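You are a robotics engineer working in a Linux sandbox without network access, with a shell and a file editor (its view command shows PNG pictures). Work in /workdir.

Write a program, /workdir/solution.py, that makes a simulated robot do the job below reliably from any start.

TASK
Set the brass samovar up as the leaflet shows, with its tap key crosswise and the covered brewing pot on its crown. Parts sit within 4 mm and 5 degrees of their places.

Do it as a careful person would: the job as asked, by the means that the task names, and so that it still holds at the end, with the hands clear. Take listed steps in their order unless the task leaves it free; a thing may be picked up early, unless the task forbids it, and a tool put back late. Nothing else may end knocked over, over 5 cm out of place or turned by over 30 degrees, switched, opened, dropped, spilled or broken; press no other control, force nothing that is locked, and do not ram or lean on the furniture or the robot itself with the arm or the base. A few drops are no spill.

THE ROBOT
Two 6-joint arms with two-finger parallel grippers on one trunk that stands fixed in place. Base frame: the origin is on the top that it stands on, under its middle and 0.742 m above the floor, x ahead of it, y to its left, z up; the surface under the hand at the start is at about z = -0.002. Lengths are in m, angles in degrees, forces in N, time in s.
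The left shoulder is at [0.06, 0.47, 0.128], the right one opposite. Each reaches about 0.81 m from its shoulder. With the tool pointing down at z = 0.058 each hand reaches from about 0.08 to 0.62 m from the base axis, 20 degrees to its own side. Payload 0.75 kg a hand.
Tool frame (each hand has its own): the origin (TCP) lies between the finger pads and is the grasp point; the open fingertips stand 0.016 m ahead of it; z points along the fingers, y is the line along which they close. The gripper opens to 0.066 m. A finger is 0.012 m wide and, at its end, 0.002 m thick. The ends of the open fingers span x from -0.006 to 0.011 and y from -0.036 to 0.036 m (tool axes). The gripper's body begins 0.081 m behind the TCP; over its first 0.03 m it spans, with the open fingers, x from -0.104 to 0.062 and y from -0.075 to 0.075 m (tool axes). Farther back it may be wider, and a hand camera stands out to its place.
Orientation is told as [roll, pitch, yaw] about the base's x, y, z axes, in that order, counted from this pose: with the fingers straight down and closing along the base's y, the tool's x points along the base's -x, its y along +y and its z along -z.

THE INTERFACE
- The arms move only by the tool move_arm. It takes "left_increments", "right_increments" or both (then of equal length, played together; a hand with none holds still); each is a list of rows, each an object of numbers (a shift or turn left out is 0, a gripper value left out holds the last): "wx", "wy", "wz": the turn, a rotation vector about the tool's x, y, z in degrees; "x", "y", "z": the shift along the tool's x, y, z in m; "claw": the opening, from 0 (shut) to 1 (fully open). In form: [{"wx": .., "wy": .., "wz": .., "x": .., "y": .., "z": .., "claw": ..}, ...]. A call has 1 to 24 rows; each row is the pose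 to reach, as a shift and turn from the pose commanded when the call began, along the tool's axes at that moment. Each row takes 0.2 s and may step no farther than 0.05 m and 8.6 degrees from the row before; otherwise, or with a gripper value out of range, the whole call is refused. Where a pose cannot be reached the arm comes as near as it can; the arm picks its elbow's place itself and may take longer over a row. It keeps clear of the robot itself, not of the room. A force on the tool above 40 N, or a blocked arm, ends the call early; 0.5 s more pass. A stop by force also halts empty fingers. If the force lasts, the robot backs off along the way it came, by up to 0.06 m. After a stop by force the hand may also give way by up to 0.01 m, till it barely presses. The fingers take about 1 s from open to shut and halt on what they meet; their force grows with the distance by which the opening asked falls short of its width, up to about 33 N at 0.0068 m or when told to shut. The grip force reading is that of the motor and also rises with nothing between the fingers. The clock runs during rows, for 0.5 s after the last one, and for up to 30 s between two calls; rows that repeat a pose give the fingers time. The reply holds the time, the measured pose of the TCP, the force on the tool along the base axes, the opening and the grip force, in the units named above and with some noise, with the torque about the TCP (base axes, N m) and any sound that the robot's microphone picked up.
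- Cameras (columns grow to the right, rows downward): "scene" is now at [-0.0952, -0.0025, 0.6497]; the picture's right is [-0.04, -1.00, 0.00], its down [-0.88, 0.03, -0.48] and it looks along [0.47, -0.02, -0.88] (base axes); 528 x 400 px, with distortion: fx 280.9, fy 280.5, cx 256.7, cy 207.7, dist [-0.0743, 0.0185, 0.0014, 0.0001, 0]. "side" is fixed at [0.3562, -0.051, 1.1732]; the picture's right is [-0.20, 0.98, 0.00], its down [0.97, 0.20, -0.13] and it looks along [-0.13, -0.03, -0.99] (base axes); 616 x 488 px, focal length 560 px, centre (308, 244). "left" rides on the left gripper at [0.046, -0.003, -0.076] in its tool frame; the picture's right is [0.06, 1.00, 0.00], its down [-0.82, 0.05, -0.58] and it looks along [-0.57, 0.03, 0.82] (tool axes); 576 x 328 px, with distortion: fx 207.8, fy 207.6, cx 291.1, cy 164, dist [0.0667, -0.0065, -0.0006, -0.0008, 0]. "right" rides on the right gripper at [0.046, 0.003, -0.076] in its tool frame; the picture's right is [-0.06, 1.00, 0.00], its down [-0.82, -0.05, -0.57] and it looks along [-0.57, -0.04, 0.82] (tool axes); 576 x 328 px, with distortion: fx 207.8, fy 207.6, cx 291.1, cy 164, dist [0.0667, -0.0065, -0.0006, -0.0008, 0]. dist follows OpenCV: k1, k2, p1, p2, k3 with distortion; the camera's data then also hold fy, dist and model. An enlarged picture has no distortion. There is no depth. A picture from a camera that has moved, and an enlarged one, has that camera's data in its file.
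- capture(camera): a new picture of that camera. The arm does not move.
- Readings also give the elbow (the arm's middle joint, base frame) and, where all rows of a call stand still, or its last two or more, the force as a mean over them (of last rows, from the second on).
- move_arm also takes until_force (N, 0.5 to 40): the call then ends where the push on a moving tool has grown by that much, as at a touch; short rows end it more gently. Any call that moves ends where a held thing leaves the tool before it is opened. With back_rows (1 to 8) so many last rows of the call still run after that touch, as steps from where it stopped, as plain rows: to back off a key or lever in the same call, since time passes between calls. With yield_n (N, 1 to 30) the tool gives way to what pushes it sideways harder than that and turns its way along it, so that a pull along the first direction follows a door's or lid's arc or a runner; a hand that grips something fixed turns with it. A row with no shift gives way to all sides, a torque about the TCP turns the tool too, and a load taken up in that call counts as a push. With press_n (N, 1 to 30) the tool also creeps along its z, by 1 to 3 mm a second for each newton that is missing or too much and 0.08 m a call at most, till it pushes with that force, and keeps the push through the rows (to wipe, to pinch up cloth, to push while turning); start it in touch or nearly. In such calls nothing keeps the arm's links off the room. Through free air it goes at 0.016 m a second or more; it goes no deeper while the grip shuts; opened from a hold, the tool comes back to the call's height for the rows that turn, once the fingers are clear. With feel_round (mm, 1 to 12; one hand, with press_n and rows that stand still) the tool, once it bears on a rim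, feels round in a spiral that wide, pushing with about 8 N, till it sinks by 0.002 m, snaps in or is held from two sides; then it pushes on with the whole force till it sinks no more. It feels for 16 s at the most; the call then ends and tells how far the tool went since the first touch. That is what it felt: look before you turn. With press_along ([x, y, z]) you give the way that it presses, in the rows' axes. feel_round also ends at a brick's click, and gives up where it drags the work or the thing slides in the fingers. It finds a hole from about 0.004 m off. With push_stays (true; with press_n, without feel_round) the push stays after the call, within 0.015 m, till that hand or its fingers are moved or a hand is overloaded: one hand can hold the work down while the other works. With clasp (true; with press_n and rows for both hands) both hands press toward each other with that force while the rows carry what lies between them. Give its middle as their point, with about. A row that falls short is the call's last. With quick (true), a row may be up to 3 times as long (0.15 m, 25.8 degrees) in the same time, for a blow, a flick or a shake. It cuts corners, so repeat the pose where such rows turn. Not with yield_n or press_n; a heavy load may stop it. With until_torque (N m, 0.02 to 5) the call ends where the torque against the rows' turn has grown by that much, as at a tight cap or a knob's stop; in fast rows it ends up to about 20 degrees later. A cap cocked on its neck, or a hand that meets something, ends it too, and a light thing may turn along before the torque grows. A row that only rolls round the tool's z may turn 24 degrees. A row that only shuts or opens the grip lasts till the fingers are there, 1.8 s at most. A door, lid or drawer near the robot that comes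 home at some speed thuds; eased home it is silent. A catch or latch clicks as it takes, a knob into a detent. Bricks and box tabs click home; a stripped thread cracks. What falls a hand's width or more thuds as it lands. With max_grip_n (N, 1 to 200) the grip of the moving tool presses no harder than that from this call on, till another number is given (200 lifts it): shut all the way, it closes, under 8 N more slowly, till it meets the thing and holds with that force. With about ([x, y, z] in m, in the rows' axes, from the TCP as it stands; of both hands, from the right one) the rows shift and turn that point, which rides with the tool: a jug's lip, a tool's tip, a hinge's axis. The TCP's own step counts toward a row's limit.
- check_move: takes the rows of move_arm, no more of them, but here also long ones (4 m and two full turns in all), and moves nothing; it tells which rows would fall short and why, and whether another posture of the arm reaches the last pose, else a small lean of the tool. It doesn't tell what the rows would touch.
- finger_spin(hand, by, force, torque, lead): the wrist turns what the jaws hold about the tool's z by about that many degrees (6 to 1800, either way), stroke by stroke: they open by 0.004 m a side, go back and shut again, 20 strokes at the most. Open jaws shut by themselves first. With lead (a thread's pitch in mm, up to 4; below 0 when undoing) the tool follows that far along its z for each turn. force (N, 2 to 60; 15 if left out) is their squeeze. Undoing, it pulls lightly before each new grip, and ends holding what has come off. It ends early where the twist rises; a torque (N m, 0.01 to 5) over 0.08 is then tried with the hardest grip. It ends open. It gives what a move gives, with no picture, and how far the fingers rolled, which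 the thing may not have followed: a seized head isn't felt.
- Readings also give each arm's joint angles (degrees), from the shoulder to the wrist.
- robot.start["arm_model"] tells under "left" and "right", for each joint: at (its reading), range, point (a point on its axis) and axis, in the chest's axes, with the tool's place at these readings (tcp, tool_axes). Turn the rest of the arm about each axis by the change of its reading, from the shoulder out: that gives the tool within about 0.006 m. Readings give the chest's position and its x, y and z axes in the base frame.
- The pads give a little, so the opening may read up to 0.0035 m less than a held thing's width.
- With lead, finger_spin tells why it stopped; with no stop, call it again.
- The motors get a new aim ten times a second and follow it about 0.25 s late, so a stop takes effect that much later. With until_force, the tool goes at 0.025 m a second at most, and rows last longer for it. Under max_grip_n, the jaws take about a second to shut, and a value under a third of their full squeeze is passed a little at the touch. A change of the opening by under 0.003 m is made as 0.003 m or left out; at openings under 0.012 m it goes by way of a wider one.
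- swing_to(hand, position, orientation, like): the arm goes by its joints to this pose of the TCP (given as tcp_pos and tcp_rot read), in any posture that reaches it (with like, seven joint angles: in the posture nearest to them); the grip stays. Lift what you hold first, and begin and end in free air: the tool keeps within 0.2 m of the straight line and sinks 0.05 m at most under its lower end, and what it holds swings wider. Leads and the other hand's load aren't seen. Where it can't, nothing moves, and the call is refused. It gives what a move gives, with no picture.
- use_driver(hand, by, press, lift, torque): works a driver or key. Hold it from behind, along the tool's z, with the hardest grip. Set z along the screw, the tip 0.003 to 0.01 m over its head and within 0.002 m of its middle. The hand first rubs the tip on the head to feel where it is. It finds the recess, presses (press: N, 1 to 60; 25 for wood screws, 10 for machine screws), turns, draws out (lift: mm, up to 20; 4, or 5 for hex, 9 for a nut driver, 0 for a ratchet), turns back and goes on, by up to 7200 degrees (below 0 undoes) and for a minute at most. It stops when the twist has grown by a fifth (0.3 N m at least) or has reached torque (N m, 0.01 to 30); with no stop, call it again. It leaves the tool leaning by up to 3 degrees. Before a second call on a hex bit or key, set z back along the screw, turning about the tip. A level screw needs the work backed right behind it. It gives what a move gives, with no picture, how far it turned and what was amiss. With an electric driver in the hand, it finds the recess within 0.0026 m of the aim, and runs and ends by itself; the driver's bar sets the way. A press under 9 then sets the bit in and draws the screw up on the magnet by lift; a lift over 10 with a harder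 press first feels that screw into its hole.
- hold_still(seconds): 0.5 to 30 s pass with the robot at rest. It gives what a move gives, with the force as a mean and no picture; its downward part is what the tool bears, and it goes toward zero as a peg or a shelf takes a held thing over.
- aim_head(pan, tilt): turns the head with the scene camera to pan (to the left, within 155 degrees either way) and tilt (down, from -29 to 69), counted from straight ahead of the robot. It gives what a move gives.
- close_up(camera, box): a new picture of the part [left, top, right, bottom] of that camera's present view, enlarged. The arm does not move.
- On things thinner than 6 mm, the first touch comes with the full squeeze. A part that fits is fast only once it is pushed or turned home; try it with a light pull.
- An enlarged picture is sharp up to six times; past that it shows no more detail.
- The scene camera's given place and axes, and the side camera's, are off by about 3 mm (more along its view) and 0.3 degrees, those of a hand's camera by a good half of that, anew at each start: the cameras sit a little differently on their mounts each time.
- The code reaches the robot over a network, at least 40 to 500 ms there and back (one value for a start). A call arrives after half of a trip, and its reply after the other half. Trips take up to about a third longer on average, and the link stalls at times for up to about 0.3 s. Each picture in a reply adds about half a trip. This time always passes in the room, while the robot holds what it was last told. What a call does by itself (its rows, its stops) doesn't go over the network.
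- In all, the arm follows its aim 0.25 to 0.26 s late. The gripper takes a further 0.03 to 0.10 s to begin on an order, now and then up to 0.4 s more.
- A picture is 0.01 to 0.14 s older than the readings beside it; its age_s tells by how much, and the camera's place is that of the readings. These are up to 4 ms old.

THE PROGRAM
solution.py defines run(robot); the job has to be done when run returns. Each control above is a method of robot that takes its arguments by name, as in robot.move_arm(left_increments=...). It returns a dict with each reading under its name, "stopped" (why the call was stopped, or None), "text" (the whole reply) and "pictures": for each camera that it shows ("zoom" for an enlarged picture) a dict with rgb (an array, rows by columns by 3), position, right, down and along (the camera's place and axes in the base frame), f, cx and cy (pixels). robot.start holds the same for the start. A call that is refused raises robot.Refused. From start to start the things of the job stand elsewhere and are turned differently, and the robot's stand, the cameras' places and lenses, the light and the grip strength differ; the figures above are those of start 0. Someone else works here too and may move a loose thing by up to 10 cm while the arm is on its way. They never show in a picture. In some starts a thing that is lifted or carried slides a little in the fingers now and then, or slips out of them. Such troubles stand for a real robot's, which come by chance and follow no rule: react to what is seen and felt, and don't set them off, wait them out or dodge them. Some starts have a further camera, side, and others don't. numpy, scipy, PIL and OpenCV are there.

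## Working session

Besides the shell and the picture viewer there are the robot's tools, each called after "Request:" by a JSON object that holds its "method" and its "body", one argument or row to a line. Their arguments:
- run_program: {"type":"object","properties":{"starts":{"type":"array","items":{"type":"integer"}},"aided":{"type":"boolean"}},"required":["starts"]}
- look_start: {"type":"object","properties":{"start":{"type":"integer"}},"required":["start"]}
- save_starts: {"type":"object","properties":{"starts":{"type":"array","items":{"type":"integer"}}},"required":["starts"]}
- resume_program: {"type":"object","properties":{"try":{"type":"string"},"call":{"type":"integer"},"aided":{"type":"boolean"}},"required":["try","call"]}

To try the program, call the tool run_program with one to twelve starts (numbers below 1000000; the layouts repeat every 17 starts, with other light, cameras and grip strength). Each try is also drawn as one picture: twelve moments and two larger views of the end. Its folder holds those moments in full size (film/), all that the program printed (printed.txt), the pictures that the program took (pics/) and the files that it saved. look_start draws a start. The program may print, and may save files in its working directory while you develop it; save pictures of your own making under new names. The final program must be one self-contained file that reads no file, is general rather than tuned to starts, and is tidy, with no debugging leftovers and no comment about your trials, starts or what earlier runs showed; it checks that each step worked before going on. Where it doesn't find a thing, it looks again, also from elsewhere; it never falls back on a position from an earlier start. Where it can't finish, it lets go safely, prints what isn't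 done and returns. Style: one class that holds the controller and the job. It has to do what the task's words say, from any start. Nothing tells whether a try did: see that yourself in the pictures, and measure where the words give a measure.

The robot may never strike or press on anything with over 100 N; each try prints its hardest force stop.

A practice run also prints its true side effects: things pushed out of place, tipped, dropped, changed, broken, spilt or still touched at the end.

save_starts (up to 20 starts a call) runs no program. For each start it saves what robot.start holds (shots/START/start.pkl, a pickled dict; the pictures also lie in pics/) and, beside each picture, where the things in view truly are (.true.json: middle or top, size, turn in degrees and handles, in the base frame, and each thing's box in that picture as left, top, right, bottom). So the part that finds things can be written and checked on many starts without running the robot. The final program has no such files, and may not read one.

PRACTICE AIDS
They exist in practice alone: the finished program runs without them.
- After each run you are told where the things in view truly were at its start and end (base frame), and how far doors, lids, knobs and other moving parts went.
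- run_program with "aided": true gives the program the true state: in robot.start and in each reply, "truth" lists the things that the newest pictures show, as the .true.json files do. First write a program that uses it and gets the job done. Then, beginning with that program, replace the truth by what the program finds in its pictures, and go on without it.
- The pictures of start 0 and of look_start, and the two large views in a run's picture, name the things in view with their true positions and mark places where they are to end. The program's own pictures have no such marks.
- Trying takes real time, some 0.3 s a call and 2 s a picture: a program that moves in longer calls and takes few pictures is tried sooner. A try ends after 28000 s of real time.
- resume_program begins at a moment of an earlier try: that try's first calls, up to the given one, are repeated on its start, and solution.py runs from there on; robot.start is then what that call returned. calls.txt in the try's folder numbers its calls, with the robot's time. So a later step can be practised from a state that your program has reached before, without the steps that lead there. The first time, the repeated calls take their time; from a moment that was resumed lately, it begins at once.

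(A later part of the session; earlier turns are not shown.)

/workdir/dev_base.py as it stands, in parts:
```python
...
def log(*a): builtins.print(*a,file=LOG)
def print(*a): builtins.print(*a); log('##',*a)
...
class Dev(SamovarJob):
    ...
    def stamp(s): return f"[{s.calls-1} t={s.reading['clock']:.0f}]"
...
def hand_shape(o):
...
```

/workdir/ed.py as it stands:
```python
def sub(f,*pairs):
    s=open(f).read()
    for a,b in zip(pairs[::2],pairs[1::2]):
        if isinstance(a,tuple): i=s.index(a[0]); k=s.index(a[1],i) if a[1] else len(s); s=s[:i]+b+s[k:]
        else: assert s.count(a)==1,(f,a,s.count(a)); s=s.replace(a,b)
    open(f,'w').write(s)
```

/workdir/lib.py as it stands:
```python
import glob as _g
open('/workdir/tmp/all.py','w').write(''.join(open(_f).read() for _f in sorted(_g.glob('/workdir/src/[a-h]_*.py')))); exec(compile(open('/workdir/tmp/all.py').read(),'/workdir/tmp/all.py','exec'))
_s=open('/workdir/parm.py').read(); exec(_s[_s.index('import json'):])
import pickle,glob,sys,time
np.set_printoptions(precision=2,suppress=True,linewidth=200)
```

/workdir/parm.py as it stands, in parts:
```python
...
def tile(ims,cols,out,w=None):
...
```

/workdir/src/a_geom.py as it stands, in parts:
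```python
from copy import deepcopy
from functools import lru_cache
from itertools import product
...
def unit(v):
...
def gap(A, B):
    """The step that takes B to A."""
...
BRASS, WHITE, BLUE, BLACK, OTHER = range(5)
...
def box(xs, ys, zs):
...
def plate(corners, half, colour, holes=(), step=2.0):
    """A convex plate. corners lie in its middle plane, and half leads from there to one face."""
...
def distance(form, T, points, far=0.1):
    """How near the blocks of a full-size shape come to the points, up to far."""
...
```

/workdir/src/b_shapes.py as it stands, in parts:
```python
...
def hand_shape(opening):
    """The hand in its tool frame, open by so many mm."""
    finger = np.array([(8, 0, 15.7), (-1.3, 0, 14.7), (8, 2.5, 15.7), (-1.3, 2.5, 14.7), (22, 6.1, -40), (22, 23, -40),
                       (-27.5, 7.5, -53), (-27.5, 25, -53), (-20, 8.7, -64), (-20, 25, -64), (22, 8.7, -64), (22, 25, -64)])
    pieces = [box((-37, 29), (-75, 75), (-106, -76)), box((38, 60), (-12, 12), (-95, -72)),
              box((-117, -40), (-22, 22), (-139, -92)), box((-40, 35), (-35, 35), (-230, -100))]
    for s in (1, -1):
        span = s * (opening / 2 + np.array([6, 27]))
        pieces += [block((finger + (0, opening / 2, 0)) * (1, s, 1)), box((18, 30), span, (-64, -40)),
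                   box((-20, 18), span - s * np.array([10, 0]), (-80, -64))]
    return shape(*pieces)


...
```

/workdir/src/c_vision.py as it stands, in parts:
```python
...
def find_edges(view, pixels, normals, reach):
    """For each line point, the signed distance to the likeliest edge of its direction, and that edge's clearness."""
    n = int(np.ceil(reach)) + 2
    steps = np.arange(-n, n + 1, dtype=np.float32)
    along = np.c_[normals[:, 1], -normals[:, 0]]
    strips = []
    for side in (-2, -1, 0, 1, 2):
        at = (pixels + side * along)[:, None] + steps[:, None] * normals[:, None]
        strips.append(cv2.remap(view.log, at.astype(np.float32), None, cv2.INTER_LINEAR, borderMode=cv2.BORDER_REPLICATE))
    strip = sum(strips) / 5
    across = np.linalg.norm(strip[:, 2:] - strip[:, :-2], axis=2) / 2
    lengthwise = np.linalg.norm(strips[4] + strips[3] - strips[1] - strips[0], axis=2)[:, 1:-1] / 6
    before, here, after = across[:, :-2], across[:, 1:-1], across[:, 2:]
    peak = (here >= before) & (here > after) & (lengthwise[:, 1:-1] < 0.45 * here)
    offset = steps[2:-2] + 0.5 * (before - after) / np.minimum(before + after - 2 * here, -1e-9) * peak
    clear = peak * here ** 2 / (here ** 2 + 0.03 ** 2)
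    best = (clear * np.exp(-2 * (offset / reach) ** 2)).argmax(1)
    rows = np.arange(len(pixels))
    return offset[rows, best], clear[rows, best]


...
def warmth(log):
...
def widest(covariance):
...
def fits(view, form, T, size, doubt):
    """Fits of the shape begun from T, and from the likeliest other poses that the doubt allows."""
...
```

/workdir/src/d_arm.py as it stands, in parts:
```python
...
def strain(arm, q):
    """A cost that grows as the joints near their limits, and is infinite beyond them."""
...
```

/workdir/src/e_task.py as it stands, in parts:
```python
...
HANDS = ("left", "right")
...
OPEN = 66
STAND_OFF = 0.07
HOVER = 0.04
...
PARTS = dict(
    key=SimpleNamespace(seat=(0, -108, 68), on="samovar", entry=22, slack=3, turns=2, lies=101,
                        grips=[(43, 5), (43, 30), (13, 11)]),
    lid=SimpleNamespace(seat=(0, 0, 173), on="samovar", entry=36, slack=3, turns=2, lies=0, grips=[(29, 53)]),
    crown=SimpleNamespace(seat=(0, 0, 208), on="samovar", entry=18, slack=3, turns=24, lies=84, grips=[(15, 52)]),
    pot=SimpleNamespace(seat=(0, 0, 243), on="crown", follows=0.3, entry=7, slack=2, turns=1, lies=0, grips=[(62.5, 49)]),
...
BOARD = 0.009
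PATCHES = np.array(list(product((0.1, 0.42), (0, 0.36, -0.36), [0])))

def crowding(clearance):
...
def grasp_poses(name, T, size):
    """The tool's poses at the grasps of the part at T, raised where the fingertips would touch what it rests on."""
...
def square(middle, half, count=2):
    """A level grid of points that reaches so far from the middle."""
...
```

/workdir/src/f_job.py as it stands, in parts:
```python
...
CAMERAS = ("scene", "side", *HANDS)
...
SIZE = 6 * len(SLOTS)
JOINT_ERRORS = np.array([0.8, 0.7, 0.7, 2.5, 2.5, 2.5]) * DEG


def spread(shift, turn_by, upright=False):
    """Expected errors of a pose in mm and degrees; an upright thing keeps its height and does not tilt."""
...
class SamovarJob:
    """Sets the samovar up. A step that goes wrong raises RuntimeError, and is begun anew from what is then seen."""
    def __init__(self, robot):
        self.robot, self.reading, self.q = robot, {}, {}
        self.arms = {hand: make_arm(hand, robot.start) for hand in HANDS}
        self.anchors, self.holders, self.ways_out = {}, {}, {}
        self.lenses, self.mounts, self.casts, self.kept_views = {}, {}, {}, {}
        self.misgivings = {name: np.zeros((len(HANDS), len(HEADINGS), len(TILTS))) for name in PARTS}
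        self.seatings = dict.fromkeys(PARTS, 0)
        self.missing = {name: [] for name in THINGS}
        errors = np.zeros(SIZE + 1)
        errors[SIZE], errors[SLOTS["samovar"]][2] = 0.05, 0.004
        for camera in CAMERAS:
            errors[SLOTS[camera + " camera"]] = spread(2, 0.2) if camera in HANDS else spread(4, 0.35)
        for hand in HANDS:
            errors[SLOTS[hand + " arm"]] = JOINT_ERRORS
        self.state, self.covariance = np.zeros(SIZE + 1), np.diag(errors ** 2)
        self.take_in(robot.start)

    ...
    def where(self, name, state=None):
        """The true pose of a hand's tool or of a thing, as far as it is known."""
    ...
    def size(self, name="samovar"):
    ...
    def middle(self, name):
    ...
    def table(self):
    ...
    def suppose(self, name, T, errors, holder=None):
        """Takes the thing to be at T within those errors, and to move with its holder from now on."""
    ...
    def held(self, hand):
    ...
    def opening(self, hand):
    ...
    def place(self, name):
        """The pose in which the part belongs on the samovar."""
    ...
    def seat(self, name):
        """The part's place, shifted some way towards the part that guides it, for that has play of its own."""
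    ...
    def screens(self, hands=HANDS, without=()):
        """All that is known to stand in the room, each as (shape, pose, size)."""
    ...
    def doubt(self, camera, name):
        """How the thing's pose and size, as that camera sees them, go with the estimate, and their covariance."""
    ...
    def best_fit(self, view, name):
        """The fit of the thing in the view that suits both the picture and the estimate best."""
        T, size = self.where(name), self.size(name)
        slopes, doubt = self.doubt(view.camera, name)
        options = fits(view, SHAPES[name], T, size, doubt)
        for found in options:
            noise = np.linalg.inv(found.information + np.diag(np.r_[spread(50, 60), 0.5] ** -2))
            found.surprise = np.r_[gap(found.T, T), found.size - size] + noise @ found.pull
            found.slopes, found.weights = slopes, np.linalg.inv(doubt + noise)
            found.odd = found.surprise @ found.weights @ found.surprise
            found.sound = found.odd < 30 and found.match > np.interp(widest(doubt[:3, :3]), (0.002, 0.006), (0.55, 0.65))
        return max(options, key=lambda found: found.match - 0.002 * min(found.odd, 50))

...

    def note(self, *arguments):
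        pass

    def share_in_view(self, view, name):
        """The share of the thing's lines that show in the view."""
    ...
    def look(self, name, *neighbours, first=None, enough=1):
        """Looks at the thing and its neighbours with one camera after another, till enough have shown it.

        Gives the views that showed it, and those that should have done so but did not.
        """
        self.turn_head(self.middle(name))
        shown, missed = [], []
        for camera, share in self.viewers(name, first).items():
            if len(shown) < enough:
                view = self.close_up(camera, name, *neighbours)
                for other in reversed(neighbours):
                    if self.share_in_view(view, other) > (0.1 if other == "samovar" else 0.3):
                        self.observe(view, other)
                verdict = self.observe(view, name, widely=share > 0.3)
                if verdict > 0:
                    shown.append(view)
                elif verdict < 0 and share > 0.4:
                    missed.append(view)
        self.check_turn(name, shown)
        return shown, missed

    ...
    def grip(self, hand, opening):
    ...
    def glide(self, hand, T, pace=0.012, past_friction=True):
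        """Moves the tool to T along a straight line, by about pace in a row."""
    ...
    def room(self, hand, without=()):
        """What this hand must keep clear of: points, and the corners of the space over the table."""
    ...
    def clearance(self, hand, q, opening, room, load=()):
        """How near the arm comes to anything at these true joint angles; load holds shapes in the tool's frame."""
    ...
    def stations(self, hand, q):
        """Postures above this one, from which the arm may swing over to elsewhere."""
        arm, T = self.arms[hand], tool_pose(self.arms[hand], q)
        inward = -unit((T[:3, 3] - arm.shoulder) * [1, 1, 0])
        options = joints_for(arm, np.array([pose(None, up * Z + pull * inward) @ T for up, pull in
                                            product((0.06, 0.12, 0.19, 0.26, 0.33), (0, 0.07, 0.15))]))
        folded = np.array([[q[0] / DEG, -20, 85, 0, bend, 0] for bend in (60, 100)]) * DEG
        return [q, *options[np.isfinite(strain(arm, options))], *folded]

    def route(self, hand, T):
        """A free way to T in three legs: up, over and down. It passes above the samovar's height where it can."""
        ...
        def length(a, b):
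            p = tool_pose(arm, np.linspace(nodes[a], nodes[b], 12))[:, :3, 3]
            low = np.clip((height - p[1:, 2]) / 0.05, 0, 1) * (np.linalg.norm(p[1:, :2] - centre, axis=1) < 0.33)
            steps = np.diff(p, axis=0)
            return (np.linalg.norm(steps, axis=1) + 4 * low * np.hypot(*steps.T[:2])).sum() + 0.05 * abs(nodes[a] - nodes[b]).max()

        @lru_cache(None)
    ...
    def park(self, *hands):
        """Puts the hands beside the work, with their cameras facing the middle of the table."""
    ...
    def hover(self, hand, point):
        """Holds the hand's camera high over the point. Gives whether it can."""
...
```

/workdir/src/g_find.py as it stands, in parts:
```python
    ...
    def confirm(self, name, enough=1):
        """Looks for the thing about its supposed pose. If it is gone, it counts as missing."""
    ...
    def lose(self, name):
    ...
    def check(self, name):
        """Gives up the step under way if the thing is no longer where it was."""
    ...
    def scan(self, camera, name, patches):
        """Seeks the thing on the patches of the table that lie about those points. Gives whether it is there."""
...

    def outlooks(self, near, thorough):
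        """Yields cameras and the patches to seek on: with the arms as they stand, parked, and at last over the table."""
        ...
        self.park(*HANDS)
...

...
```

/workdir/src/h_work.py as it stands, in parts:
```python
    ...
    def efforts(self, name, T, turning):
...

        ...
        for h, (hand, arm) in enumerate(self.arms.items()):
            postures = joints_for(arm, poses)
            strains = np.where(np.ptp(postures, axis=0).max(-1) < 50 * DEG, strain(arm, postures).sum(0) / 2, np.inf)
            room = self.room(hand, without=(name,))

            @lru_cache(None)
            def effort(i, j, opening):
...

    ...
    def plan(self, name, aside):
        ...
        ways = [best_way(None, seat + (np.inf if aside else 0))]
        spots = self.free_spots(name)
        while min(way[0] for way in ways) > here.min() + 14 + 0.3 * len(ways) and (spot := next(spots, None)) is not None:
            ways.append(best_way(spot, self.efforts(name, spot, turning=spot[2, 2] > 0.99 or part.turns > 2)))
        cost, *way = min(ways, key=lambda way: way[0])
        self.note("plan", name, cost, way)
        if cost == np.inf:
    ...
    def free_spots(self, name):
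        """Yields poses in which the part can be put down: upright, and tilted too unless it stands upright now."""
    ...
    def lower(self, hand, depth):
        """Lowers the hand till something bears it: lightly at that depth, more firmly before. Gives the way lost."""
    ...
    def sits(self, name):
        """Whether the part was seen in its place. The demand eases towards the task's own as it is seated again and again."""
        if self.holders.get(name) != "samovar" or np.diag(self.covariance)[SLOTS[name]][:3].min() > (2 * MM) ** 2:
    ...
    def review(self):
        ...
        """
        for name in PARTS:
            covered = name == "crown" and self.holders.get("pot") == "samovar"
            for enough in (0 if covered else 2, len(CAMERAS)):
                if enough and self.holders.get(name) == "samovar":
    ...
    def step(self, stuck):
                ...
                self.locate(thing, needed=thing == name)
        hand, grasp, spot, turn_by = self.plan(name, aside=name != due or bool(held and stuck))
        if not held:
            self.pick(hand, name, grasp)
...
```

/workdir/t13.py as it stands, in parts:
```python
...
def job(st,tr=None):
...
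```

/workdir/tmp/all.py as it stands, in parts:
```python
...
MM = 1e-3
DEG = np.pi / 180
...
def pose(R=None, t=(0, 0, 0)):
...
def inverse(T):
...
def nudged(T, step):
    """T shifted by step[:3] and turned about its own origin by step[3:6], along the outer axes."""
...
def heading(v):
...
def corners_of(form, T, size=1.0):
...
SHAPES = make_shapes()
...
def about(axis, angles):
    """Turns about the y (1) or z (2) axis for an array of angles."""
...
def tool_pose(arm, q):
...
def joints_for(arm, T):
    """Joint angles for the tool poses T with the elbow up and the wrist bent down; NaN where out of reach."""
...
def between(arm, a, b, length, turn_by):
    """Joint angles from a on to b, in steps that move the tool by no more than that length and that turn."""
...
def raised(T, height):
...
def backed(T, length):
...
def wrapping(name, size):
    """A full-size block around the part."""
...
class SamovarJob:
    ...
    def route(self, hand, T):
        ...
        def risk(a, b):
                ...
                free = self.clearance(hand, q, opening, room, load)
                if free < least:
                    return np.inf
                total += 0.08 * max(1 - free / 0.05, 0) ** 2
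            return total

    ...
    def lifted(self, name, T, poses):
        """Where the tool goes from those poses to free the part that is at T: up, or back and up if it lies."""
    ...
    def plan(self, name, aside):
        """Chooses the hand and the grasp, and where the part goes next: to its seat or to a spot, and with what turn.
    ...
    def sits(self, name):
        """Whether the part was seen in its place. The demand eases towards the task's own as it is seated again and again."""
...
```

View /workdir/tmp/leaves.png

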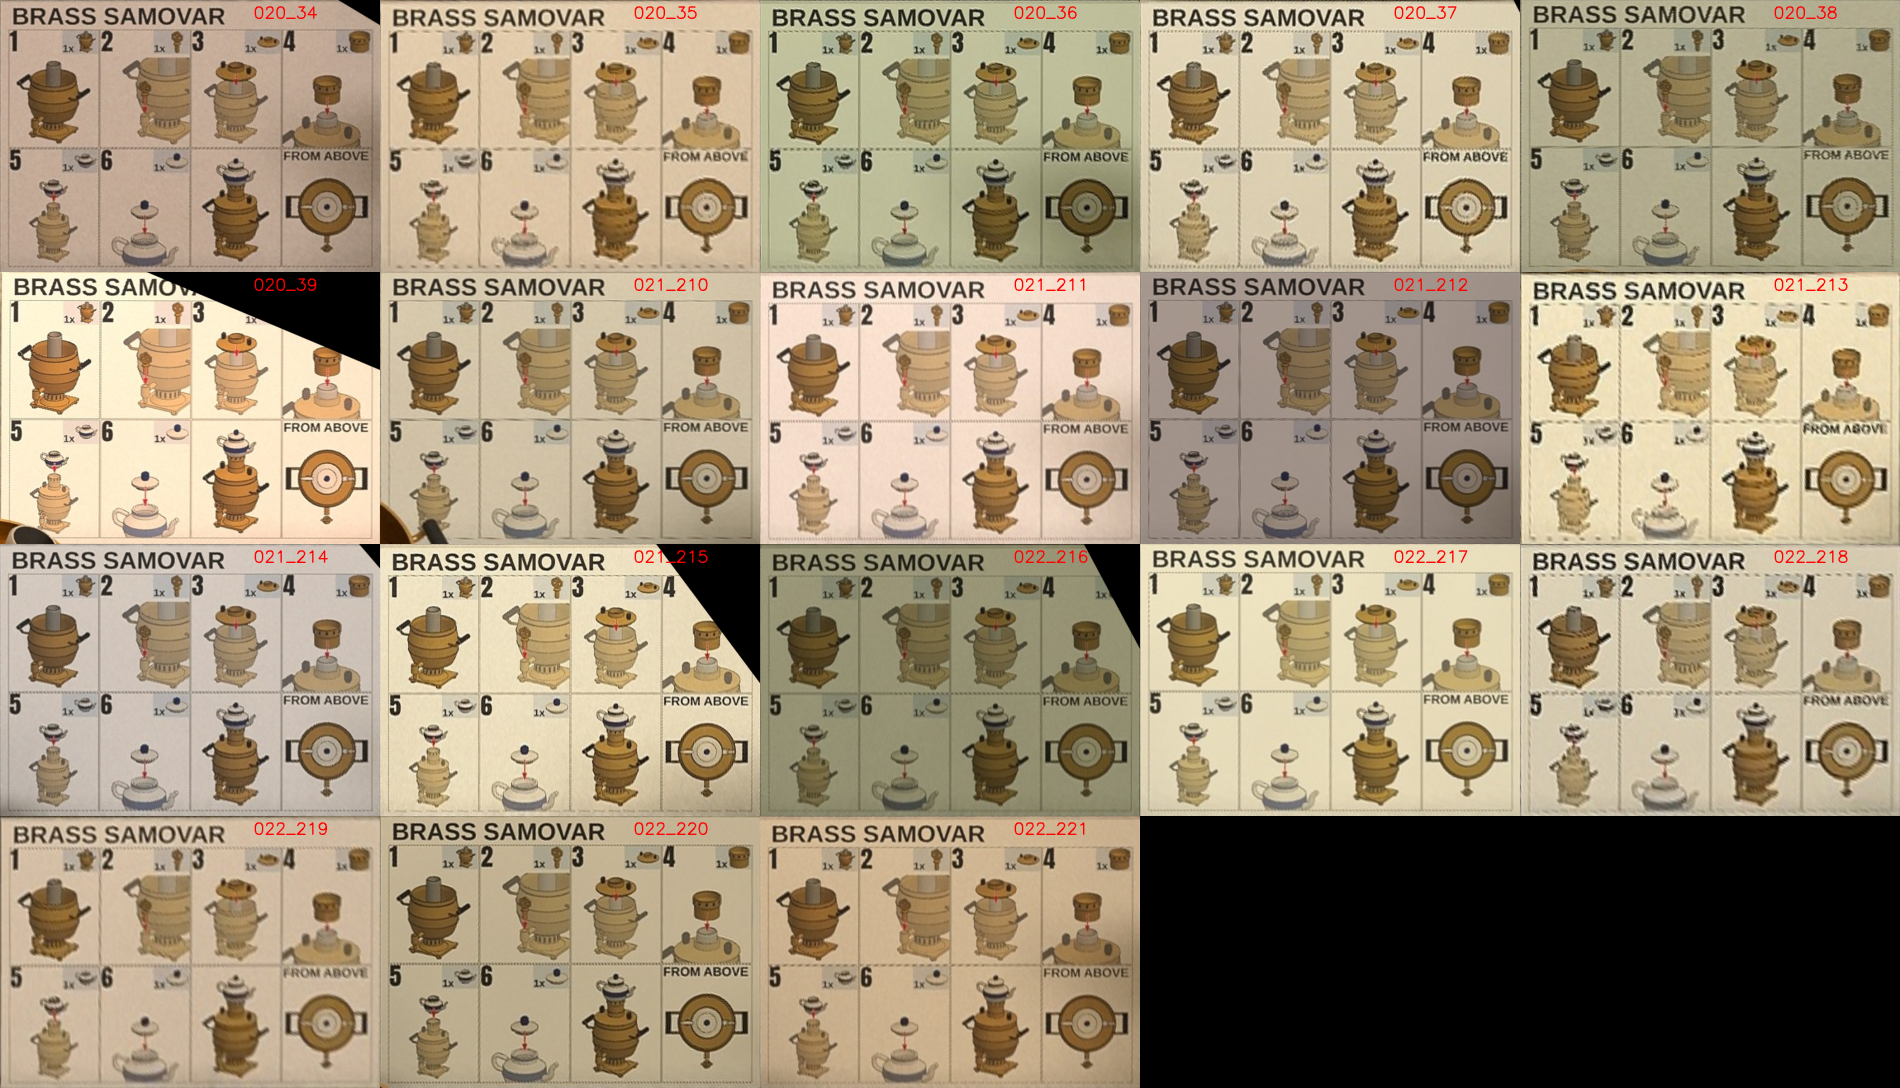

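```bash
cd /workdir && cat > e1.py <<'EOF'
from ed import sub
sub('src/f_job.py','widely=share > 0.3','widely=share > 0.4')
sub('src/e_task.py','product((0.1, 0.42), (0, 0.36, -0.36), [0])','product((0.1, 0.44), (0, 0.38, -0.38), [0])')
EOF
python e1.py; cat > t32.py <<'EOF'
from t13 import *
cv2.setNumThreads(1)
def layout(seed):
    rng=np.random.default_rng(seed); j=job(seed%17)
    for n in ('samovar',*PARTS):
        T0=j.where(n)
        for _ in range(100):
            a=rng.uniform(0,7); d=rng.uniform(.03,.12)
            T=nudged(T0,np.r_[d*np.cos(a),d*np.sin(a),0,0,0,rng.uniform(-1,1)*(20 if n=='samovar' else 180)*DEG])
            c=corners_of(SHAPES[n],T,j.size()); o=np.vstack([corners_of(*s) for s in j.screens((),[n])]); o=o[o[:,2]<(.4 if n=='samovar' else .2)]
            if KDTree(o[:,:2]).query(c[:,:2])[0].min()>.02 and abs(c[:,1]).max()<.6 and -.07<c[:,0].min() and c[:,0].max()<.63: j.suppose(n,T,spread(1,1)); break
    return j
def bare(j,name):
    radius=SHAPES[name].radius*MM+.02; places=square(np.array([.28,0,j.table()]),.36,25); places=places[abs(places[:,0]-.28)<.2]
    things=np.vstack([corners_of(*s) for s in j.screens((),[name])]); room=KDTree(things[things[:,2]<.25,:2]).query(places[:,:2])[0]
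    while room.max()>radius:
        p=places[room.argmax()]; yield p; room[np.linalg.norm(places-p,axis=1)<.12]=0
def go(j,h,T): j.route(h,T); j.q[h]=joints_for(j.arms[h],T)
def sim(seed):
    j=layout(seed); j.bare_places=lambda n:bare(j,n); out=[]; q0=dict(j.q)
    j.note=lambda k,n,c,w:out.append(f"{n}:{c:.0f}{w[0][0]}"+('' if w[2] is None else 'S'))
    for n in PARTS:
        st='plan'; p0=j.middle(n)
        try:
            for k in range(4):
                st='plan'; h,g,spot,tb=j.plan(n,False); G=grasp_poses(n,j.where(n),j.size())[g]
                st='to'; go(j,h,backed(G,STAND_OFF)); L=j.lifted(n,j.where(n),G); j.q[h]=joints_for(j.arms[h],G); j.suppose(n,j.where(n),spread(1,1),h); j.q[h]=joints_for(j.arms[h],L)
                goal=(j.seat(n) if spot is None else spot)@pose(about(2,tb)); A=goal@inverse(j.where(n))@j.where(h)
                st='carry'; go(j,h,raised(A,HOVER+(PARTS[n].entry*MM*j.size() if spot is None else .01)))
                j.suppose(n,goal,spread(1,1),'samovar' if spot is None else None); j.q[h]=joints_for(j.arms[h],backed(A,STAND_OFF))
                st='back'; go(j,h,tool_pose(j.arms[h],q0[h]))
                if j.sits(n): break
            else: out.append('LOOP')
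        except RuntimeError as e: out.append(f'FAIL({st} {e} at {p0[:2]})')
        j.q=dict(q0); j.suppose(n,j.place(n),spread(1,1),'samovar')
    T=j.where('samovar'); print(seed,T[:2,3],round(heading(T[:3,0])/DEG),' '.join(out),flush=True)
if __name__=='__main__':
    for seed in (range(*map(int,sys.argv[2:])) if sys.argv[1]=='r' else map(int,sys.argv[1:])): sim(seed)
EOF
export OMP_NUM_THREADS=1; (timeout 560 python t32.py r 0 200 2 > tmp/mc0.txt 2>&1 &) ; sleep 3; timeout 560 python t32.py r 1 200 2 > tmp/mc1.txt 2>&1; cat tmp/mc0.txt tmp/mc1.txt | sort -n
```

```text
0 [ 0.22 -0.03] -110 key:5l lid:5l crown:9r pot:4r cover:6r
1 [0.23 0.03] -105 key:5l lid:4l crown:5l pot:4r cover:7r
2 [ 0.34 -0.02] -92 key:5l lid:5l crown:7r pot:5r cover:7r
3 [0.39 0.18] -74 key:5l lid:4l crown:5l pot:4l cover:15rS cover:7l
4 [ 0.42 -0.01] -58 key:6l lid:5l crown:5r pot:5r cover:8r
5 [0.36 0.03] -92 key:5l lid:6l crown:5r pot:4r cover:10r
6 [ 0.25 -0.04] -83 key:5l lid:5l crown:6r pot:4r cover:7r
7 [ 0.24 -0.1 ] -70 key:5r lid:5l crown:5r pot:4r cover:7r
8 [0.25 0.04] -117 key:5l lid:5l crown:5l pot:4r cover:8r
9 [0.3  0.01] -88 key:6l lid:5l crown:5r pot:4r cover:9r
10 [ 0.38 -0.  ] -75 key:6l lid:5l crown:6r pot:4r cover:7r
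11 [ 0.41 -0.1 ] -89 key:6l lid:13lS lid:6l crown:9r pot:3r cover:6r
12 [0.31 0.2 ] -96 key:6l lid:4l crown:6l pot:10r cover:8l
13 [0.33 0.07] -67 key:5l lid:5l crown:5r pot:6r cover:10l
14 [0.41 0.  ] -91 key:5l lid:6l crown:5r pot:4r cover:9r
15 [0.38 0.14] -118 key:5l lid:5l crown:5l pot:4r cover:9l FAIL(carry the left arm finds no free way at [ 0.36 -0.02])
16 [ 0.31 -0.05] -130 key:5l lid:6l crown:5r pot:4r cover:9r
17 [0.28 0.01] -90 key:5l lid:5l crown:8r pot:5r cover:7r
18 [ 0.32 -0.  ] -92 key:5l lid:4l crown:5r pot:4r cover:8r
19 [ 0.41 -0.05] -96 key:5l lid:5l crown:6r pot:4r cover:7r
20 [0.32 0.22] -101 key:5l lid:4l crown:5l pot:4l cover:14rS cover:7l
21 [ 0.4  -0.11] -45 key:11lS key:5r lid:8l crown:5r pot:4r cover:7r
22 [0.34 0.02] -103 key:5l lid:5l crown:5r pot:4r cover:9r
23 [ 0.24 -0.01] -84 key:5l lid:4l crown:5r pot:4r cover:7r
24 [0.23 0.05] -78 key:6l lid:4l crown:5r pot:4r cover:8r
25 [ 0.34 -0.03] -121 key:5l lid:5l crown:5r pot:4r cover:8r
26 [0.2  0.01] -109 key:5l lid:5l crown:5r pot:4r cover:8r
27 [ 0.34 -0.08] -103 key:5l lid:5l crown:6r pot:4r cover:7r
28 [ 0.4 -0.1] -113 key:5l lid:6l crown:9r pot:4r cover:6r
29 [0.36 0.17] -84 key:5l lid:4l crown:6l pot:4r cover:6l
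30 [0.33 0.11] -101 key:6l lid:5l crown:5r pot:6r cover:8l
31 [0.39 0.03] -92 key:5l lid:6l crown:5r pot:4r cover:10r
32 [0.24 0.19] -85 key:5l lid:4l crown:5l pot:4r cover:8l
33 [0.34 0.08] -120 key:7l lid:5l crown:5r pot:4l cover:8l
34 [0.34 0.03] -102 key:4l lid:5l crown:8r pot:4r cover:7r
35 [0.37 0.09] -111 key:5l lid:4l crown:5r pot:6r cover:10r
36 [ 0.38 -0.01] -89 key:5l lid:5l crown:7r pot:6r cover:7r
37 [0.36 0.09] -88 key:5l lid:4l crown:5l pot:12r pot:4l cover:11r
38 [ 0.3  -0.07] -44 key:6r lid:5l crown:5r pot:4r cover:7r
39 [ 0.31 -0.03] -102 key:5l lid:6l crown:5r pot:4r cover:8r
40 [ 0.34 -0.09] -60 key:11lS key:5r lid:5l crown:5r pot:4r cover:6r
41 [0.37 0.04] -96 key:5l lid:5l crown:5r pot:4r cover:9l
42 [ 0.37 -0.11] -96 key:5r lid:7l crown:5r pot:4r cover:8r
43 [ 0.24 -0.01] -111 key:5l lid:5l crown:5r pot:4r cover:8r
44 [0.37 0.02] -92 key:5l lid:5l crown:6r pot:4r cover:9r
45 [ 0.32 -0.17] -95 key:5r lid:7l crown:9r pot:3r cover:6r
46 [0.33 0.14] -94 key:7l lid:4l crown:6l pot:9l cover:15rS cover:7l
47 [0.42 0.12] -92 key:6l lid:5l crown:6l pot:8r cover:8l
48 [0.28 0.06] -98 key:6l lid:4l crown:5r pot:5r cover:9r
49 [0.23 0.17] -108 key:5l lid:5l crown:5l pot:10r pot:3l cover:8l
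50 [0.4  0.03] -108 key:5l lid:5l crown:5l pot:4r cover:10l
51 [0.29 0.04] -102 key:5l lid:5l crown:8r pot:4r cover:8r
52 [0.3 0. ] -90 key:7l lid:5l crown:5r pot:4r cover:8r
53 [ 0.45 -0.07] -112 key:5l lid:5l crown:6r pot:4r cover:7r
54 [0.35 0.23] -103 key:5l lid:4l crown:5l pot:3l cover:12l
55 [0.34 0.02] -43 key:11lS key:5l lid:5l crown:5r pot:4r cover:8r
56 [ 0.39 -0.04] -68 key:5r lid:6l crown:5r pot:4r cover:8r
57 [ 0.31 -0.08] -64 key:8l lid:5l crown:5r pot:4r cover:7r
58 [0.21 0.1 ] -91 key:5l lid:4l crown:5r pot:4r cover:9r
59 [ 0.27 -0.14] -125 key:5l lid:6l crown:5r pot:4r cover:6r
60 [0.22 0.05] -110 key:5l lid:5l crown:5r pot:4r cover:9r
61 [0.25 0.03] -81 key:5l lid:4l crown:6r pot:4r cover:6r
62 [ 0.33 -0.2 ] -95 key:7l lid:6r crown:9r pot:8r cover:6r
63 [0.21 0.06] -97 key:5l lid:4l crown:6r pot:4r cover:7l
64 [0.41 0.06] -102 key:5l lid:5l crown:5l pot:4r cover:8l
65 [0.42 0.05] -104 key:5l lid:5l crown:5r pot:4r cover:9l
66 [0.39 0.13] -121 key:5l lid:5l crown:5l pot:8r cover:8l
```

```bash
cd /workdir && export OMP_NUM_THREADS=1; sed -i 's/product((0.06, 0.12, 0.19, 0.26, 0.33), (0, 0.07, 0.15))/product((0.06, 0.12, 0.19, 0.26, 0.33, 0.4), (0, 0.07, 0.15))/' src/f_job.py; python t32.py 15; cat > t33.py <<'EOF'
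import t32
from t32 import *
def go(j,h,T):
    try: j.route(h,T)
    except RuntimeError:
        arm=j.arms[h]; room=j.room(h); n=j.held(h); load=[(wrapping(n,round(j.size(),2)),inverse(j.where(h))@j.where(n))] if n else []
        for q0 in (j.q[h],joints_for(arm,T)):
            print('--')
            for q in j.stations(h,q0): print(tool_pose(arm,q)[:3,3],np.round(q/DEG),round(j.clearance(h,q,j.opening(h),room,load)/MM),round(min([1]+[j.clearance(h,p,j.opening(h),room,load) for p in between(arm,q0,q,.025,.14)])/MM))
        raise
    j.q[h]=joints_for(j.arms[h],T)
t32.go=go
sim(int(sys.argv[1]))
EOF
python t33.py 15
```

```text
15 [0.38 0.14] -118 key:5l lid:5l crown:5l pot:4r cover:9l FAIL(carry the left arm finds no free way at [ 0.36 -0.02])
--
[ 0.36 -0.02  0.07] [-72.  45.  60.  41.  76.  85.] 11 11
[ 0.36 -0.02  0.13] [-72.  42.  53.  40.  83.  91.] 14 5
[0.32 0.04 0.13] [-74.  27.  80.  42.  75.  82.] -1 -5
[0.28 0.11 0.13] [-77.  13. 101.  43.  71.  74.] 2 -3
[ 0.36 -0.02  0.19] [-72.  42.  41.  40.  92.  98.] 32 6
[0.32 0.04 0.19] [-74.  24.  72.  40.  83.  89.] 16 -1
[0.28 0.11 0.19] [-77.  10.  94.  41.  79.  81.] 6 -11
[0.32 0.04 0.26] [-74.  25.  58.  40.  93.  97.] 26 4
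[0.28 0.11 0.26] [-77.   8.  83.  40.  89.  90.] 31 0
[0.32 0.04 0.33] [-74.  31.  34.  42. 107. 109.] 28 7
[0.28 0.11 0.33] [-77.   9.  67.  41. 100.  99.] 41 5
[0.28 0.11 0.4 ] [-77.  17.  42.  44. 113. 111.] 24 6
[0.18 0.1  0.44] [-72. -20.  85.   0.  60.   0.] 49 8
[0.15 0.21 0.36] [-72. -20.  85.   0. 100.   0.] 60 4
--
[0.38 0.15 0.36] [ -35.   -1.   75.  -24.   74. -142.] 39 39
[0.38 0.15 0.42] [ -35.    4.   56.  -23.   87. -147.] 45 39
[0.33 0.2  0.42] [ -32.  -10.   72.  -25.   86. -144.] 41 40
[0.27 0.26 0.42] [ -27.  -24.   85.  -28.   89. -141.] 42 41
[0.33 0.2  0.48] [ -32.   -1.   49.  -25.   99. -151.] 27 27
[0.27 0.26 0.48] [ -27.  -16.   65.  -28.  100. -147.] 28 28
[0.38 0.25 0.44] [-35. -20.  85.   0.  60.   0.] 49 37
[0.29 0.31 0.36] [-35. -20.  85.   0. 100.   0.] 60 34
15 [0.38 0.14] -118 key:5l lid:5l crown:5l pot:4r cover:9l FAIL(carry the left arm finds no free way at [ 0.36 -0.02])
```

```bash
cd /workdir && export OMP_NUM_THREADS=1; cat > e1.py <<'EOF'
from ed import sub
sub('src/f_job.py','0.26, 0.33, 0.4)','0.26, 0.33)',
'''                if free < least:
                    return np.inf
                total += 0.08 * max(1 - free / 0.05, 0) ** 2
''','''                if free < min(least, 0.005):
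                    return np.inf
                total += 0.08 * max(1 - free / 0.05, 0) ** 2 + max(least - free, 0) / MM
''')
EOF
python e1.py; python t32.py 15;  (timeout 1700 python t32.py r 68 400 2 > tmp/mc0.txt 2>&1 &) ; sleep 3; (timeout 1700 python t32.py r 67 400 2 > tmp/mc1.txt 2>&1 &); sleep 1; awk 'length>120{print FILENAME": "length}' src/*.py | sort | uniq -c | wc -l;  awk 'length>120{print FILENAME":"FNR": "$0}' src/*.py; python -m pyflakes tmp/all.py; which ruff flake8 pylint vulture
```

```text
15 [0.38 0.14] -118 key:5l lid:5l crown:5l pot:4r cover:9l
19
src/a_geom.py:117:         piece.edges.append(np.c_[a + np.outer((np.arange(count) + 0.5) / count, b - a), np.tile(unit(b - a), (count, 1))])
src/b_shapes.py:13:         plate([(-51.3, -51.3, 10.5), (51.3, -51.3, 10.5), (51.3, 51.3, 10.5), (-51.3, 51.3, 10.5)], (0, 0, 2.5), BRASS, step=6),
src/b_shapes.py:17:         lathe([(0, 0), (4, 0), (5.4, 3), (5.4, 22), (8.95, 22), (8.95, 25), (5, 28), (0, 28)], [1, 4, 5], BRASS, step=1.2),
src/b_shapes.py:23:         *[lathe([(5, 13), (7.75, 21), (7.75, 32.5), (4.5, 37), (0, 37)], [0, 3], BLACK, at=(50 * s, 0, 0)) for s in both]]
src/b_shapes.py:32:         *[rod(a, b, r, WHITE, (2,) if b == spout[-1][0] else (), r_end) for (a, r), (b, r_end) in zip(spout, spout[1:])],
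src/b_shapes.py:40:         plate([u * X + v * up + 6 * Z for u, v in ((-210, 0), (210, 0), (210, 301), (-210, 301))], 0.5 * out, OTHER, step=6),
src/b_shapes.py:41:         *[lathe([(r, 0.6), (0, 0.7)], [0] * (r > 30), colour, u * X + v * up + 6 * Z, out, 3) for u, v, r, colour in prints]]
src/b_shapes.py:42:     peg = [lathe([(0, 0), (13.6, 0), (13.6, 24), (6, 24), (6, 4), (0, 4)], [1, 2, 3], [BRASS] * 3 + [OTHER] * 2, step=1.5)]
src/b_shapes.py:62:                        (-27.5, 7.5, -53), (-27.5, 25, -53), (-20, 8.7, -64), (-20, 25, -64), (22, 8.7, -64), (22, 25, -64)])
src/c_vision.py:88:         strips.append(cv2.remap(view.log, at.astype(np.float32), None, cv2.INTER_LINEAR, borderMode=cv2.BORDER_REPLICATE))
src/c_vision.py:122:         step = np.linalg.solve(found.information + stiffness, found.pull + stiffness @ np.r_[gap(T, found.T), size - found.size])
src/d_arm.py:84:     count = 8 * max(np.linalg.norm(steps[:, :3], axis=1).max() / length, np.linalg.norm(steps[:, 3:], axis=1).max() / turn_by)
src/e_task.py:23:     pot=SimpleNamespace(seat=(0, 0, 243), on="crown", follows=0.3, entry=7, slack=2, turns=1, lies=0, grips=[(62.5, 49)]),
src/e_task.py:46:         gaps = [distance(hand_shape(openings[i]), backed(poses[i, j], back), points, 0.02) for back in (0, 0.012, 0.025)]
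src/e_task.py:56:     tips = poses[..., 2, 3] + (up @ [3.3, 0, 15.5] - 4.7 * abs(up[..., 0]) - options.openings / 2 * abs(up[..., 1])) * MM
src/f_job.py:46:             self.widen(hand + " arm", np.array([0.04, 0.05, 0.05, 0.15, 0.15, 0.15]) * DEG * np.sqrt(min(moved / 0.3, 1)))
src/f_job.py:174:             found.sound = found.odd < 30 and found.match > np.interp(widest(doubt[:3, :3]), (0.002, 0.006), (0.55, 0.65))
src/f_job.py:178:         """Allows for the thing having been knocked or having pivoted in the fingers, and for a near arm's giving way."""
src/f_job.py:233:                 self.suppose(name, T @ pose(about(2, best)), spread(2, 3, upright=name not in PARTS), self.holders[name])
src/f_job.py:288:             self.casts[camera] = np.percentile(warmth(colours[colours.mean(1) >= np.percentile(colours.mean(1), 30)]), 30)
src/f_job.py:403:             return (np.linalg.norm(steps, axis=1) + 4 * low * np.hypot(*steps.T[:2])).sum() + 0.05 * abs(nodes[a] - nodes[b]).max()
src/f_job.py:449:         costs = [strain(arm, q) + crowding(self.clearance(hand, q, OPEN, room) - 0.03) if strain(arm, q) < np.inf else np.inf
src/g_find.py:85:         """Yields cameras and the patches to seek on: with the arms as they stand, parked, and at last over the table."""
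src/h_work.py:57:         while min(way[0] for way in ways) > here.min() + 14 + 0.3 * len(ways) and (spot := next(spots, None)) is not None:
src/h_work.py:237:         """Whether the part was seen in its place. The demand eases towards the task's own as it is seated again and again."""
python3.13: No module named pyflakes
which: no ruff in (/usr/local/sbin:/usr/local/bin:/usr/sbin:/usr/bin:/sbin:/bin)
which: no flake8 in (/usr/local/sbin:/usr/local/bin:/usr/sbin:/usr/bin:/sbin:/bin)
which: no pylint in (/usr/local/sbin:/usr/local/bin:/usr/sbin:/usr/bin:/sbin:/bin)
which: no vulture in (/usr/local/sbin:/usr/local/bin:/usr/sbin:/usr/bin:/sbin:/bin)
```

```bash
cd /workdir && cp -r src tmp/src_before && cat > e1.py <<'EOF'
from ed import sub
sub('src/g_find.py',
('    def outlooks(',None),
'''    def scan_seat(self, name):
        """Seeks the part about its seat, onto which it may have fallen. Gives whether it is there."""
        self.suppose(name, self.place(name), spread(3, 5) * [1, 1, 1, 1, 1, 7], holder="samovar")
        shown, missed = self.look(name, enough=len(CAMERAS))
        if len(shown) < 2 + len(missed):
            self.lose(name)
        return name in self.anchors

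    def searches(self, name, thorough):
        """Yields for one search after another whether it has found the thing.

        They go from where it was to the whole table, then to its seat, and last hold a hand's camera over each patch.
        """
        near, cameras = self.missing[name], sorted(self.lenses, key=CAMERAS.index)
        yield from (self.scan(camera, name, near) for camera in cameras)
        self.park(*HANDS)
        yield from (self.scan(camera, name, PATCHES) for camera in cameras)
        if not thorough:
            return
        yield name in PARTS and self.scan_seat(name)
        for patch, hand in product([*near, *PATCHES], HANDS):
            if self.hover(hand, patch):
                yield self.scan(hand, name, [patch])
                yield self.scan("scene", name, near or [self.arms[hand].shoulder + 0.25 * X])
                self.park(hand)

    def locate(self, name, needed=True):
        """Sees the thing where it was, or else finds it anew."""
        if name in self.anchors and name not in self.missing:
            self.confirm(name, enough=1 + needed)
        if name in self.missing:
            if any(self.searches(name, thorough=needed)):
                self.note("found", name)
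                del self.missing[name]
            elif needed:
                raise RuntimeError(f"the {name} is nowhere to be seen")
            elif name not in PARTS:
                del self.missing[name]
''')
sub('src/h_work.py',
'''        """
        for name in PARTS:
            covered =''','''        """
        self.check("samovar")
        for name in PARTS:
            covered =''',
'''        hand, grasp, spot, turn_by = self.plan(name, aside=name != due or bool(held and stuck))
''','''        if self.sits(due):
            return True
        hand, grasp, spot, turn_by = self.plan(name, aside=name != due or bool(held and stuck))
''',
'''        spots = self.free_spots(name)
        while min(way[0] for way in ways) > here.min() + 14 + 0.3 * len(ways) and (spot := next(spots, None)) is not None:
''','''        spots = self.free_spots(name)
        while min(way[0] for way in ways) > here.min() + 14 + 0.3 * len(ways):
            if (spot := next(spots, None)) is None:
                break
''',
'''"""Whether the part was seen in its place. The demand eases towards the task's own as it is seated again and again."""''',
'''"""Whether the part was seen in its place. The demand eases towards the task's own as it is seated anew."""''')
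sub('src/a_geom.py',
'from copy import deepcopy\n','''"""Sets up a brass samovar in the leaflet's order: tap key, ring lid, crown, brewing pot, cover.

Outline models of the things are fitted to the pictures. One Kalman filter joins these fits into the things' poses,
their common size, and the errors of the cameras and the arms. Each part is grasped in a way that also suits its seat,
watched in the fingers, lowered till it bears, and looked at again before the next one is taken.
"""
from copy import deepcopy
''',
'''        piece.edges.append(np.c_[a + np.outer((np.arange(count) + 0.5) / count, b - a), np.tile(unit(b - a), (count, 1))])
''','''        points = a + np.outer((np.arange(count) + 0.5) / count, b - a)
        piece.edges.append(np.c_[points, np.tile(unit(b - a), (count, 1))])
''')
sub('src/b_shapes.py',
'''        plate([(-51.3, -51.3, 10.5), (51.3, -51.3, 10.5), (51.3, 51.3, 10.5), (-51.3, 51.3, 10.5)], (0, 0, 2.5), BRASS, step=6),
''','''        plate([(-51.3, -51.3, 10.5), (51.3, -51.3, 10.5), (51.3, 51.3, 10.5), (-51.3, 51.3, 10.5)], (0, 0, 2.5), BRASS,
              step=6),
''',
'(5, 28), (0, 28)], [1, 4, 5], BRASS, step=1.2),','(5, 28), (0, 28)], [1, 4, 5], BRASS,\n              step=1.2),',
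'BLACK, at=(50 * s, 0, 0)) for s in both]]','BLACK, at=(50 * s, 0, 0))\n          for s in both]]',
'(), r_end) for (a, r),','(), r_end)\n          for (a, r),',
'(-210, 301))], 0.5 * out, OTHER, step=6),','(-210, 301))],\n              0.5 * out, OTHER, step=6),',
'out, 3) for u, v, r, colour','out, 3)\n          for u, v, r, colour',
'[1, 2, 3], [BRASS] * 3 + [OTHER] * 2, step=1.5)]','[1, 2, 3], [BRASS] * 3 + [OTHER] * 2,\n                 step=1.5)]',
('    finger = np.array(','    pieces = [box((-37'),'''    finger = np.array([(8, 0, 15.7), (-1.3, 0, 14.7), (8, 2.5, 15.7), (-1.3, 2.5, 14.7),
                       (22, 6.1, -40), (22, 23, -40), (-27.5, 7.5, -53), (-27.5, 25, -53),
                       (-20, 8.7, -64), (-20, 25, -64), (22, 8.7, -64), (22, 25, -64)])
''')
sub('src/c_vision.py',
'''        at = (pixels + side * along)[:, None] + steps[:, None] * normals[:, None]
        strips.append(cv2.remap(view.log, at.astype(np.float32), None,''','''        at = np.float32((pixels + side * along)[:, None] + steps[:, None] * normals[:, None])
        strips.append(cv2.remap(view.log, at, None,''',
'''        step = np.linalg.solve(found.information + stiffness, found.pull + stiffness @ np.r_[gap(T, found.T), size - found.size])
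''','''        back = np.r_[gap(T, found.T), size - found.size]
        step = np.linalg.solve(found.information + stiffness, found.pull + stiffness @ back)
''')
sub('src/d_arm.py',
'''    count = 8 * max(np.linalg.norm(steps[:, :3], axis=1).max() / length, np.linalg.norm(steps[:, 3:], axis=1).max() / turn_by)
''','''    count = 8 * (np.linalg.norm(steps.reshape(-1, 2, 3), axis=2) / (length, turn_by)).max()
''')
sub('src/e_task.py',
'turns=1, lies=0, grips=[(62.5, 49)]),','turns=1, lies=0,\n                        grips=[(62.5, 49)]),',
'''        gaps = [distance(hand_shape(openings[i]), backed(poses[i, j], back), points, 0.02) for back in (0, 0.012, 0.025)]
''','''        hand = hand_shape(openings[i])
        gaps = [distance(hand, backed(poses[i, j], back), points, 0.02) for back in (0, 0.012, 0.025)]
''',
'''    tips = poses[..., 2, 3] + (up @ [3.3, 0, 15.5] - 4.7 * abs(up[..., 0]) - options.openings / 2 * abs(up[..., 1])) * MM
''','''    lowest = up @ [3.3, 0, 15.5] - 4.7 * abs(up[..., 0]) - options.openings / 2 * abs(up[..., 1])
    tips = poses[..., 2, 3] + lowest * MM
''')
sub('src/f_job.py',
'''np.array([0.04, 0.05, 0.05, 0.15, 0.15, 0.15]) * DEG * np.sqrt''','JOINT_DRIFT * np.sqrt',
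'''2.5, 2.5, 2.5]) * DEG
''','''2.5, 2.5, 2.5]) * DEG
JOINT_DRIFT = np.array([0.04, 0.05, 0.05, 0.15, 0.15, 0.15]) * DEG
''',
'= 0.05, 0.004','= 0.05, 0.005',
'''found.match > np.interp(widest(doubt[:3, :3]), (0.002, 0.006), (0.55, 0.65))''','found.match > least',
'''        options = fits(view, SHAPES[name], T, size, doubt)
''','''        options = fits(view, SHAPES[name], T, size, doubt)
        least = np.interp(widest(doubt[:3, :3]), (0.002, 0.006), (0.55, 0.65))
''',
'''"""Allows for the thing having been knocked or having pivoted in the fingers, and for a near arm's giving way."""''',
'''"""Allows for a knock to the thing, for its pivoting in the fingers, and for a near arm's giving way."""''',
'''                self.suppose(name, T @ pose(about(2, best)), spread(2, 3, upright=name not in PARTS), self.holders[name])
''','''                errors = spread(2, 3, upright=name not in PARTS)
                self.suppose(name, T @ pose(about(2, best)), errors, self.holders[name])
''',
'''            self.casts[camera] = np.percentile(warmth(colours[colours.mean(1) >= np.percentile(colours.mean(1), 30)]), 30)
''','''            light = colours.mean(1) >= np.percentile(colours.mean(1), 30)
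            self.casts[camera] = np.percentile(warmth(colours[light]), 30)
''',
'''            steps = np.diff(p, axis=0)
            return (np.linalg.norm(steps, axis=1) + 4 * low * np.hypot(*steps.T[:2])).sum() + 0.05 * abs(nodes[a] - nodes[b]).max()
''','''            steps, turning = np.diff(p, axis=0), abs(nodes[a] - nodes[b]).max()
            return (np.linalg.norm(steps, axis=1) + 4 * low * np.hypot(*steps.T[:2])).sum() + 0.05 * turning
''',
'''        costs = [strain(arm, q) + crowding(self.clearance(hand, q, OPEN, room) - 0.03) if strain(arm, q) < np.inf else np.inf
                 for q in joints_for(arm, poses)]
''','''        postures = joints_for(arm, poses)
        costs = strain(arm, postures)
        for i in np.flatnonzero(costs < np.inf):
            costs[i] += crowding(self.clearance(hand, postures[i], OPEN, room) - 0.03)
''')
EOF
python e1.py; awk 'length>120{print FILENAME":"FNR": "$0}' src/*.py
cat > mk.sh <<'EOF'
cd /workdir
if [ "$1" = final ]; then cat src/*.py | python -c "
import re,sys
s=sys.stdin.read().replace('    def note(self, *arguments):\n        pass\n\n','')
sys.stdout.write(re.sub(r'(?m)^ *self\.note\(.*\n','',s))" > solution.py; else cat src/[a-h]_*.py dev_base.py dev1.py $@ > solution.py; fi
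python -c "import ast;ast.parse(open('solution.py').read())"
EOF
sh mk.sh final; grep -c note solution.py; wc -l solution.py
cat > seatdrop.py <<'EOF'
def _lower(s,hand,depth):
    name=s.held(hand); s.dropped=getattr(s,'dropped',set())
    if name not in s.dropped and np.linalg.norm(gap(s.where(name),s.seat(name))[:3])<.06:
        s.dropped.add(name); s.glide(hand,raised(s.where(hand),min(0,.012-depth))@pose(None),pace=.003)
        log('DROP',name,s.stamp()); s.grip(hand,min(66,s.opening(hand)+15)); s.glide(hand,s.ways_out[hand]); raise RuntimeError('dev drop')
    return SamovarJob.lower(s,hand,depth)
Dev.lower=_lower
_plan=Dev.plan
def _p(s,name,aside):
    if not s.holders[name]:
        keep=deepcopy((s.state,s.covariance,s.anchors,s.holders,s.missing)); s.lose(name)
        log('EMPTYSEAT',name,s.scan_seat(name)); s.state,s.covariance,s.anchors,s.holders,s.missing=keep
    return _plan(s,name,aside)
Dev.plan=_p
EOF
sleep 420; cat tmp/mc0.txt tmp/mc1.txt | wc -l; grep -h 'FAIL\|LOOP\|Error' tmp/mc?.txt
```

```text
0
1638 solution.py
57
```

```bash
sleep 575; cd /workdir; cat tmp/mc0.txt tmp/mc1.txt | wc -l
```

```text
128
```

```bash
sleep 575; cd /workdir; cat tmp/mc0.txt tmp/mc1.txt | wc -l;  grep -h 'FAIL\|LOOP\|Error' tmp/mc?.txt
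```

```text
197
```

```bash
cd /workdir; pkill -f t32.py; sh mk.sh seatdrop.py
```

```text
(no output)
```

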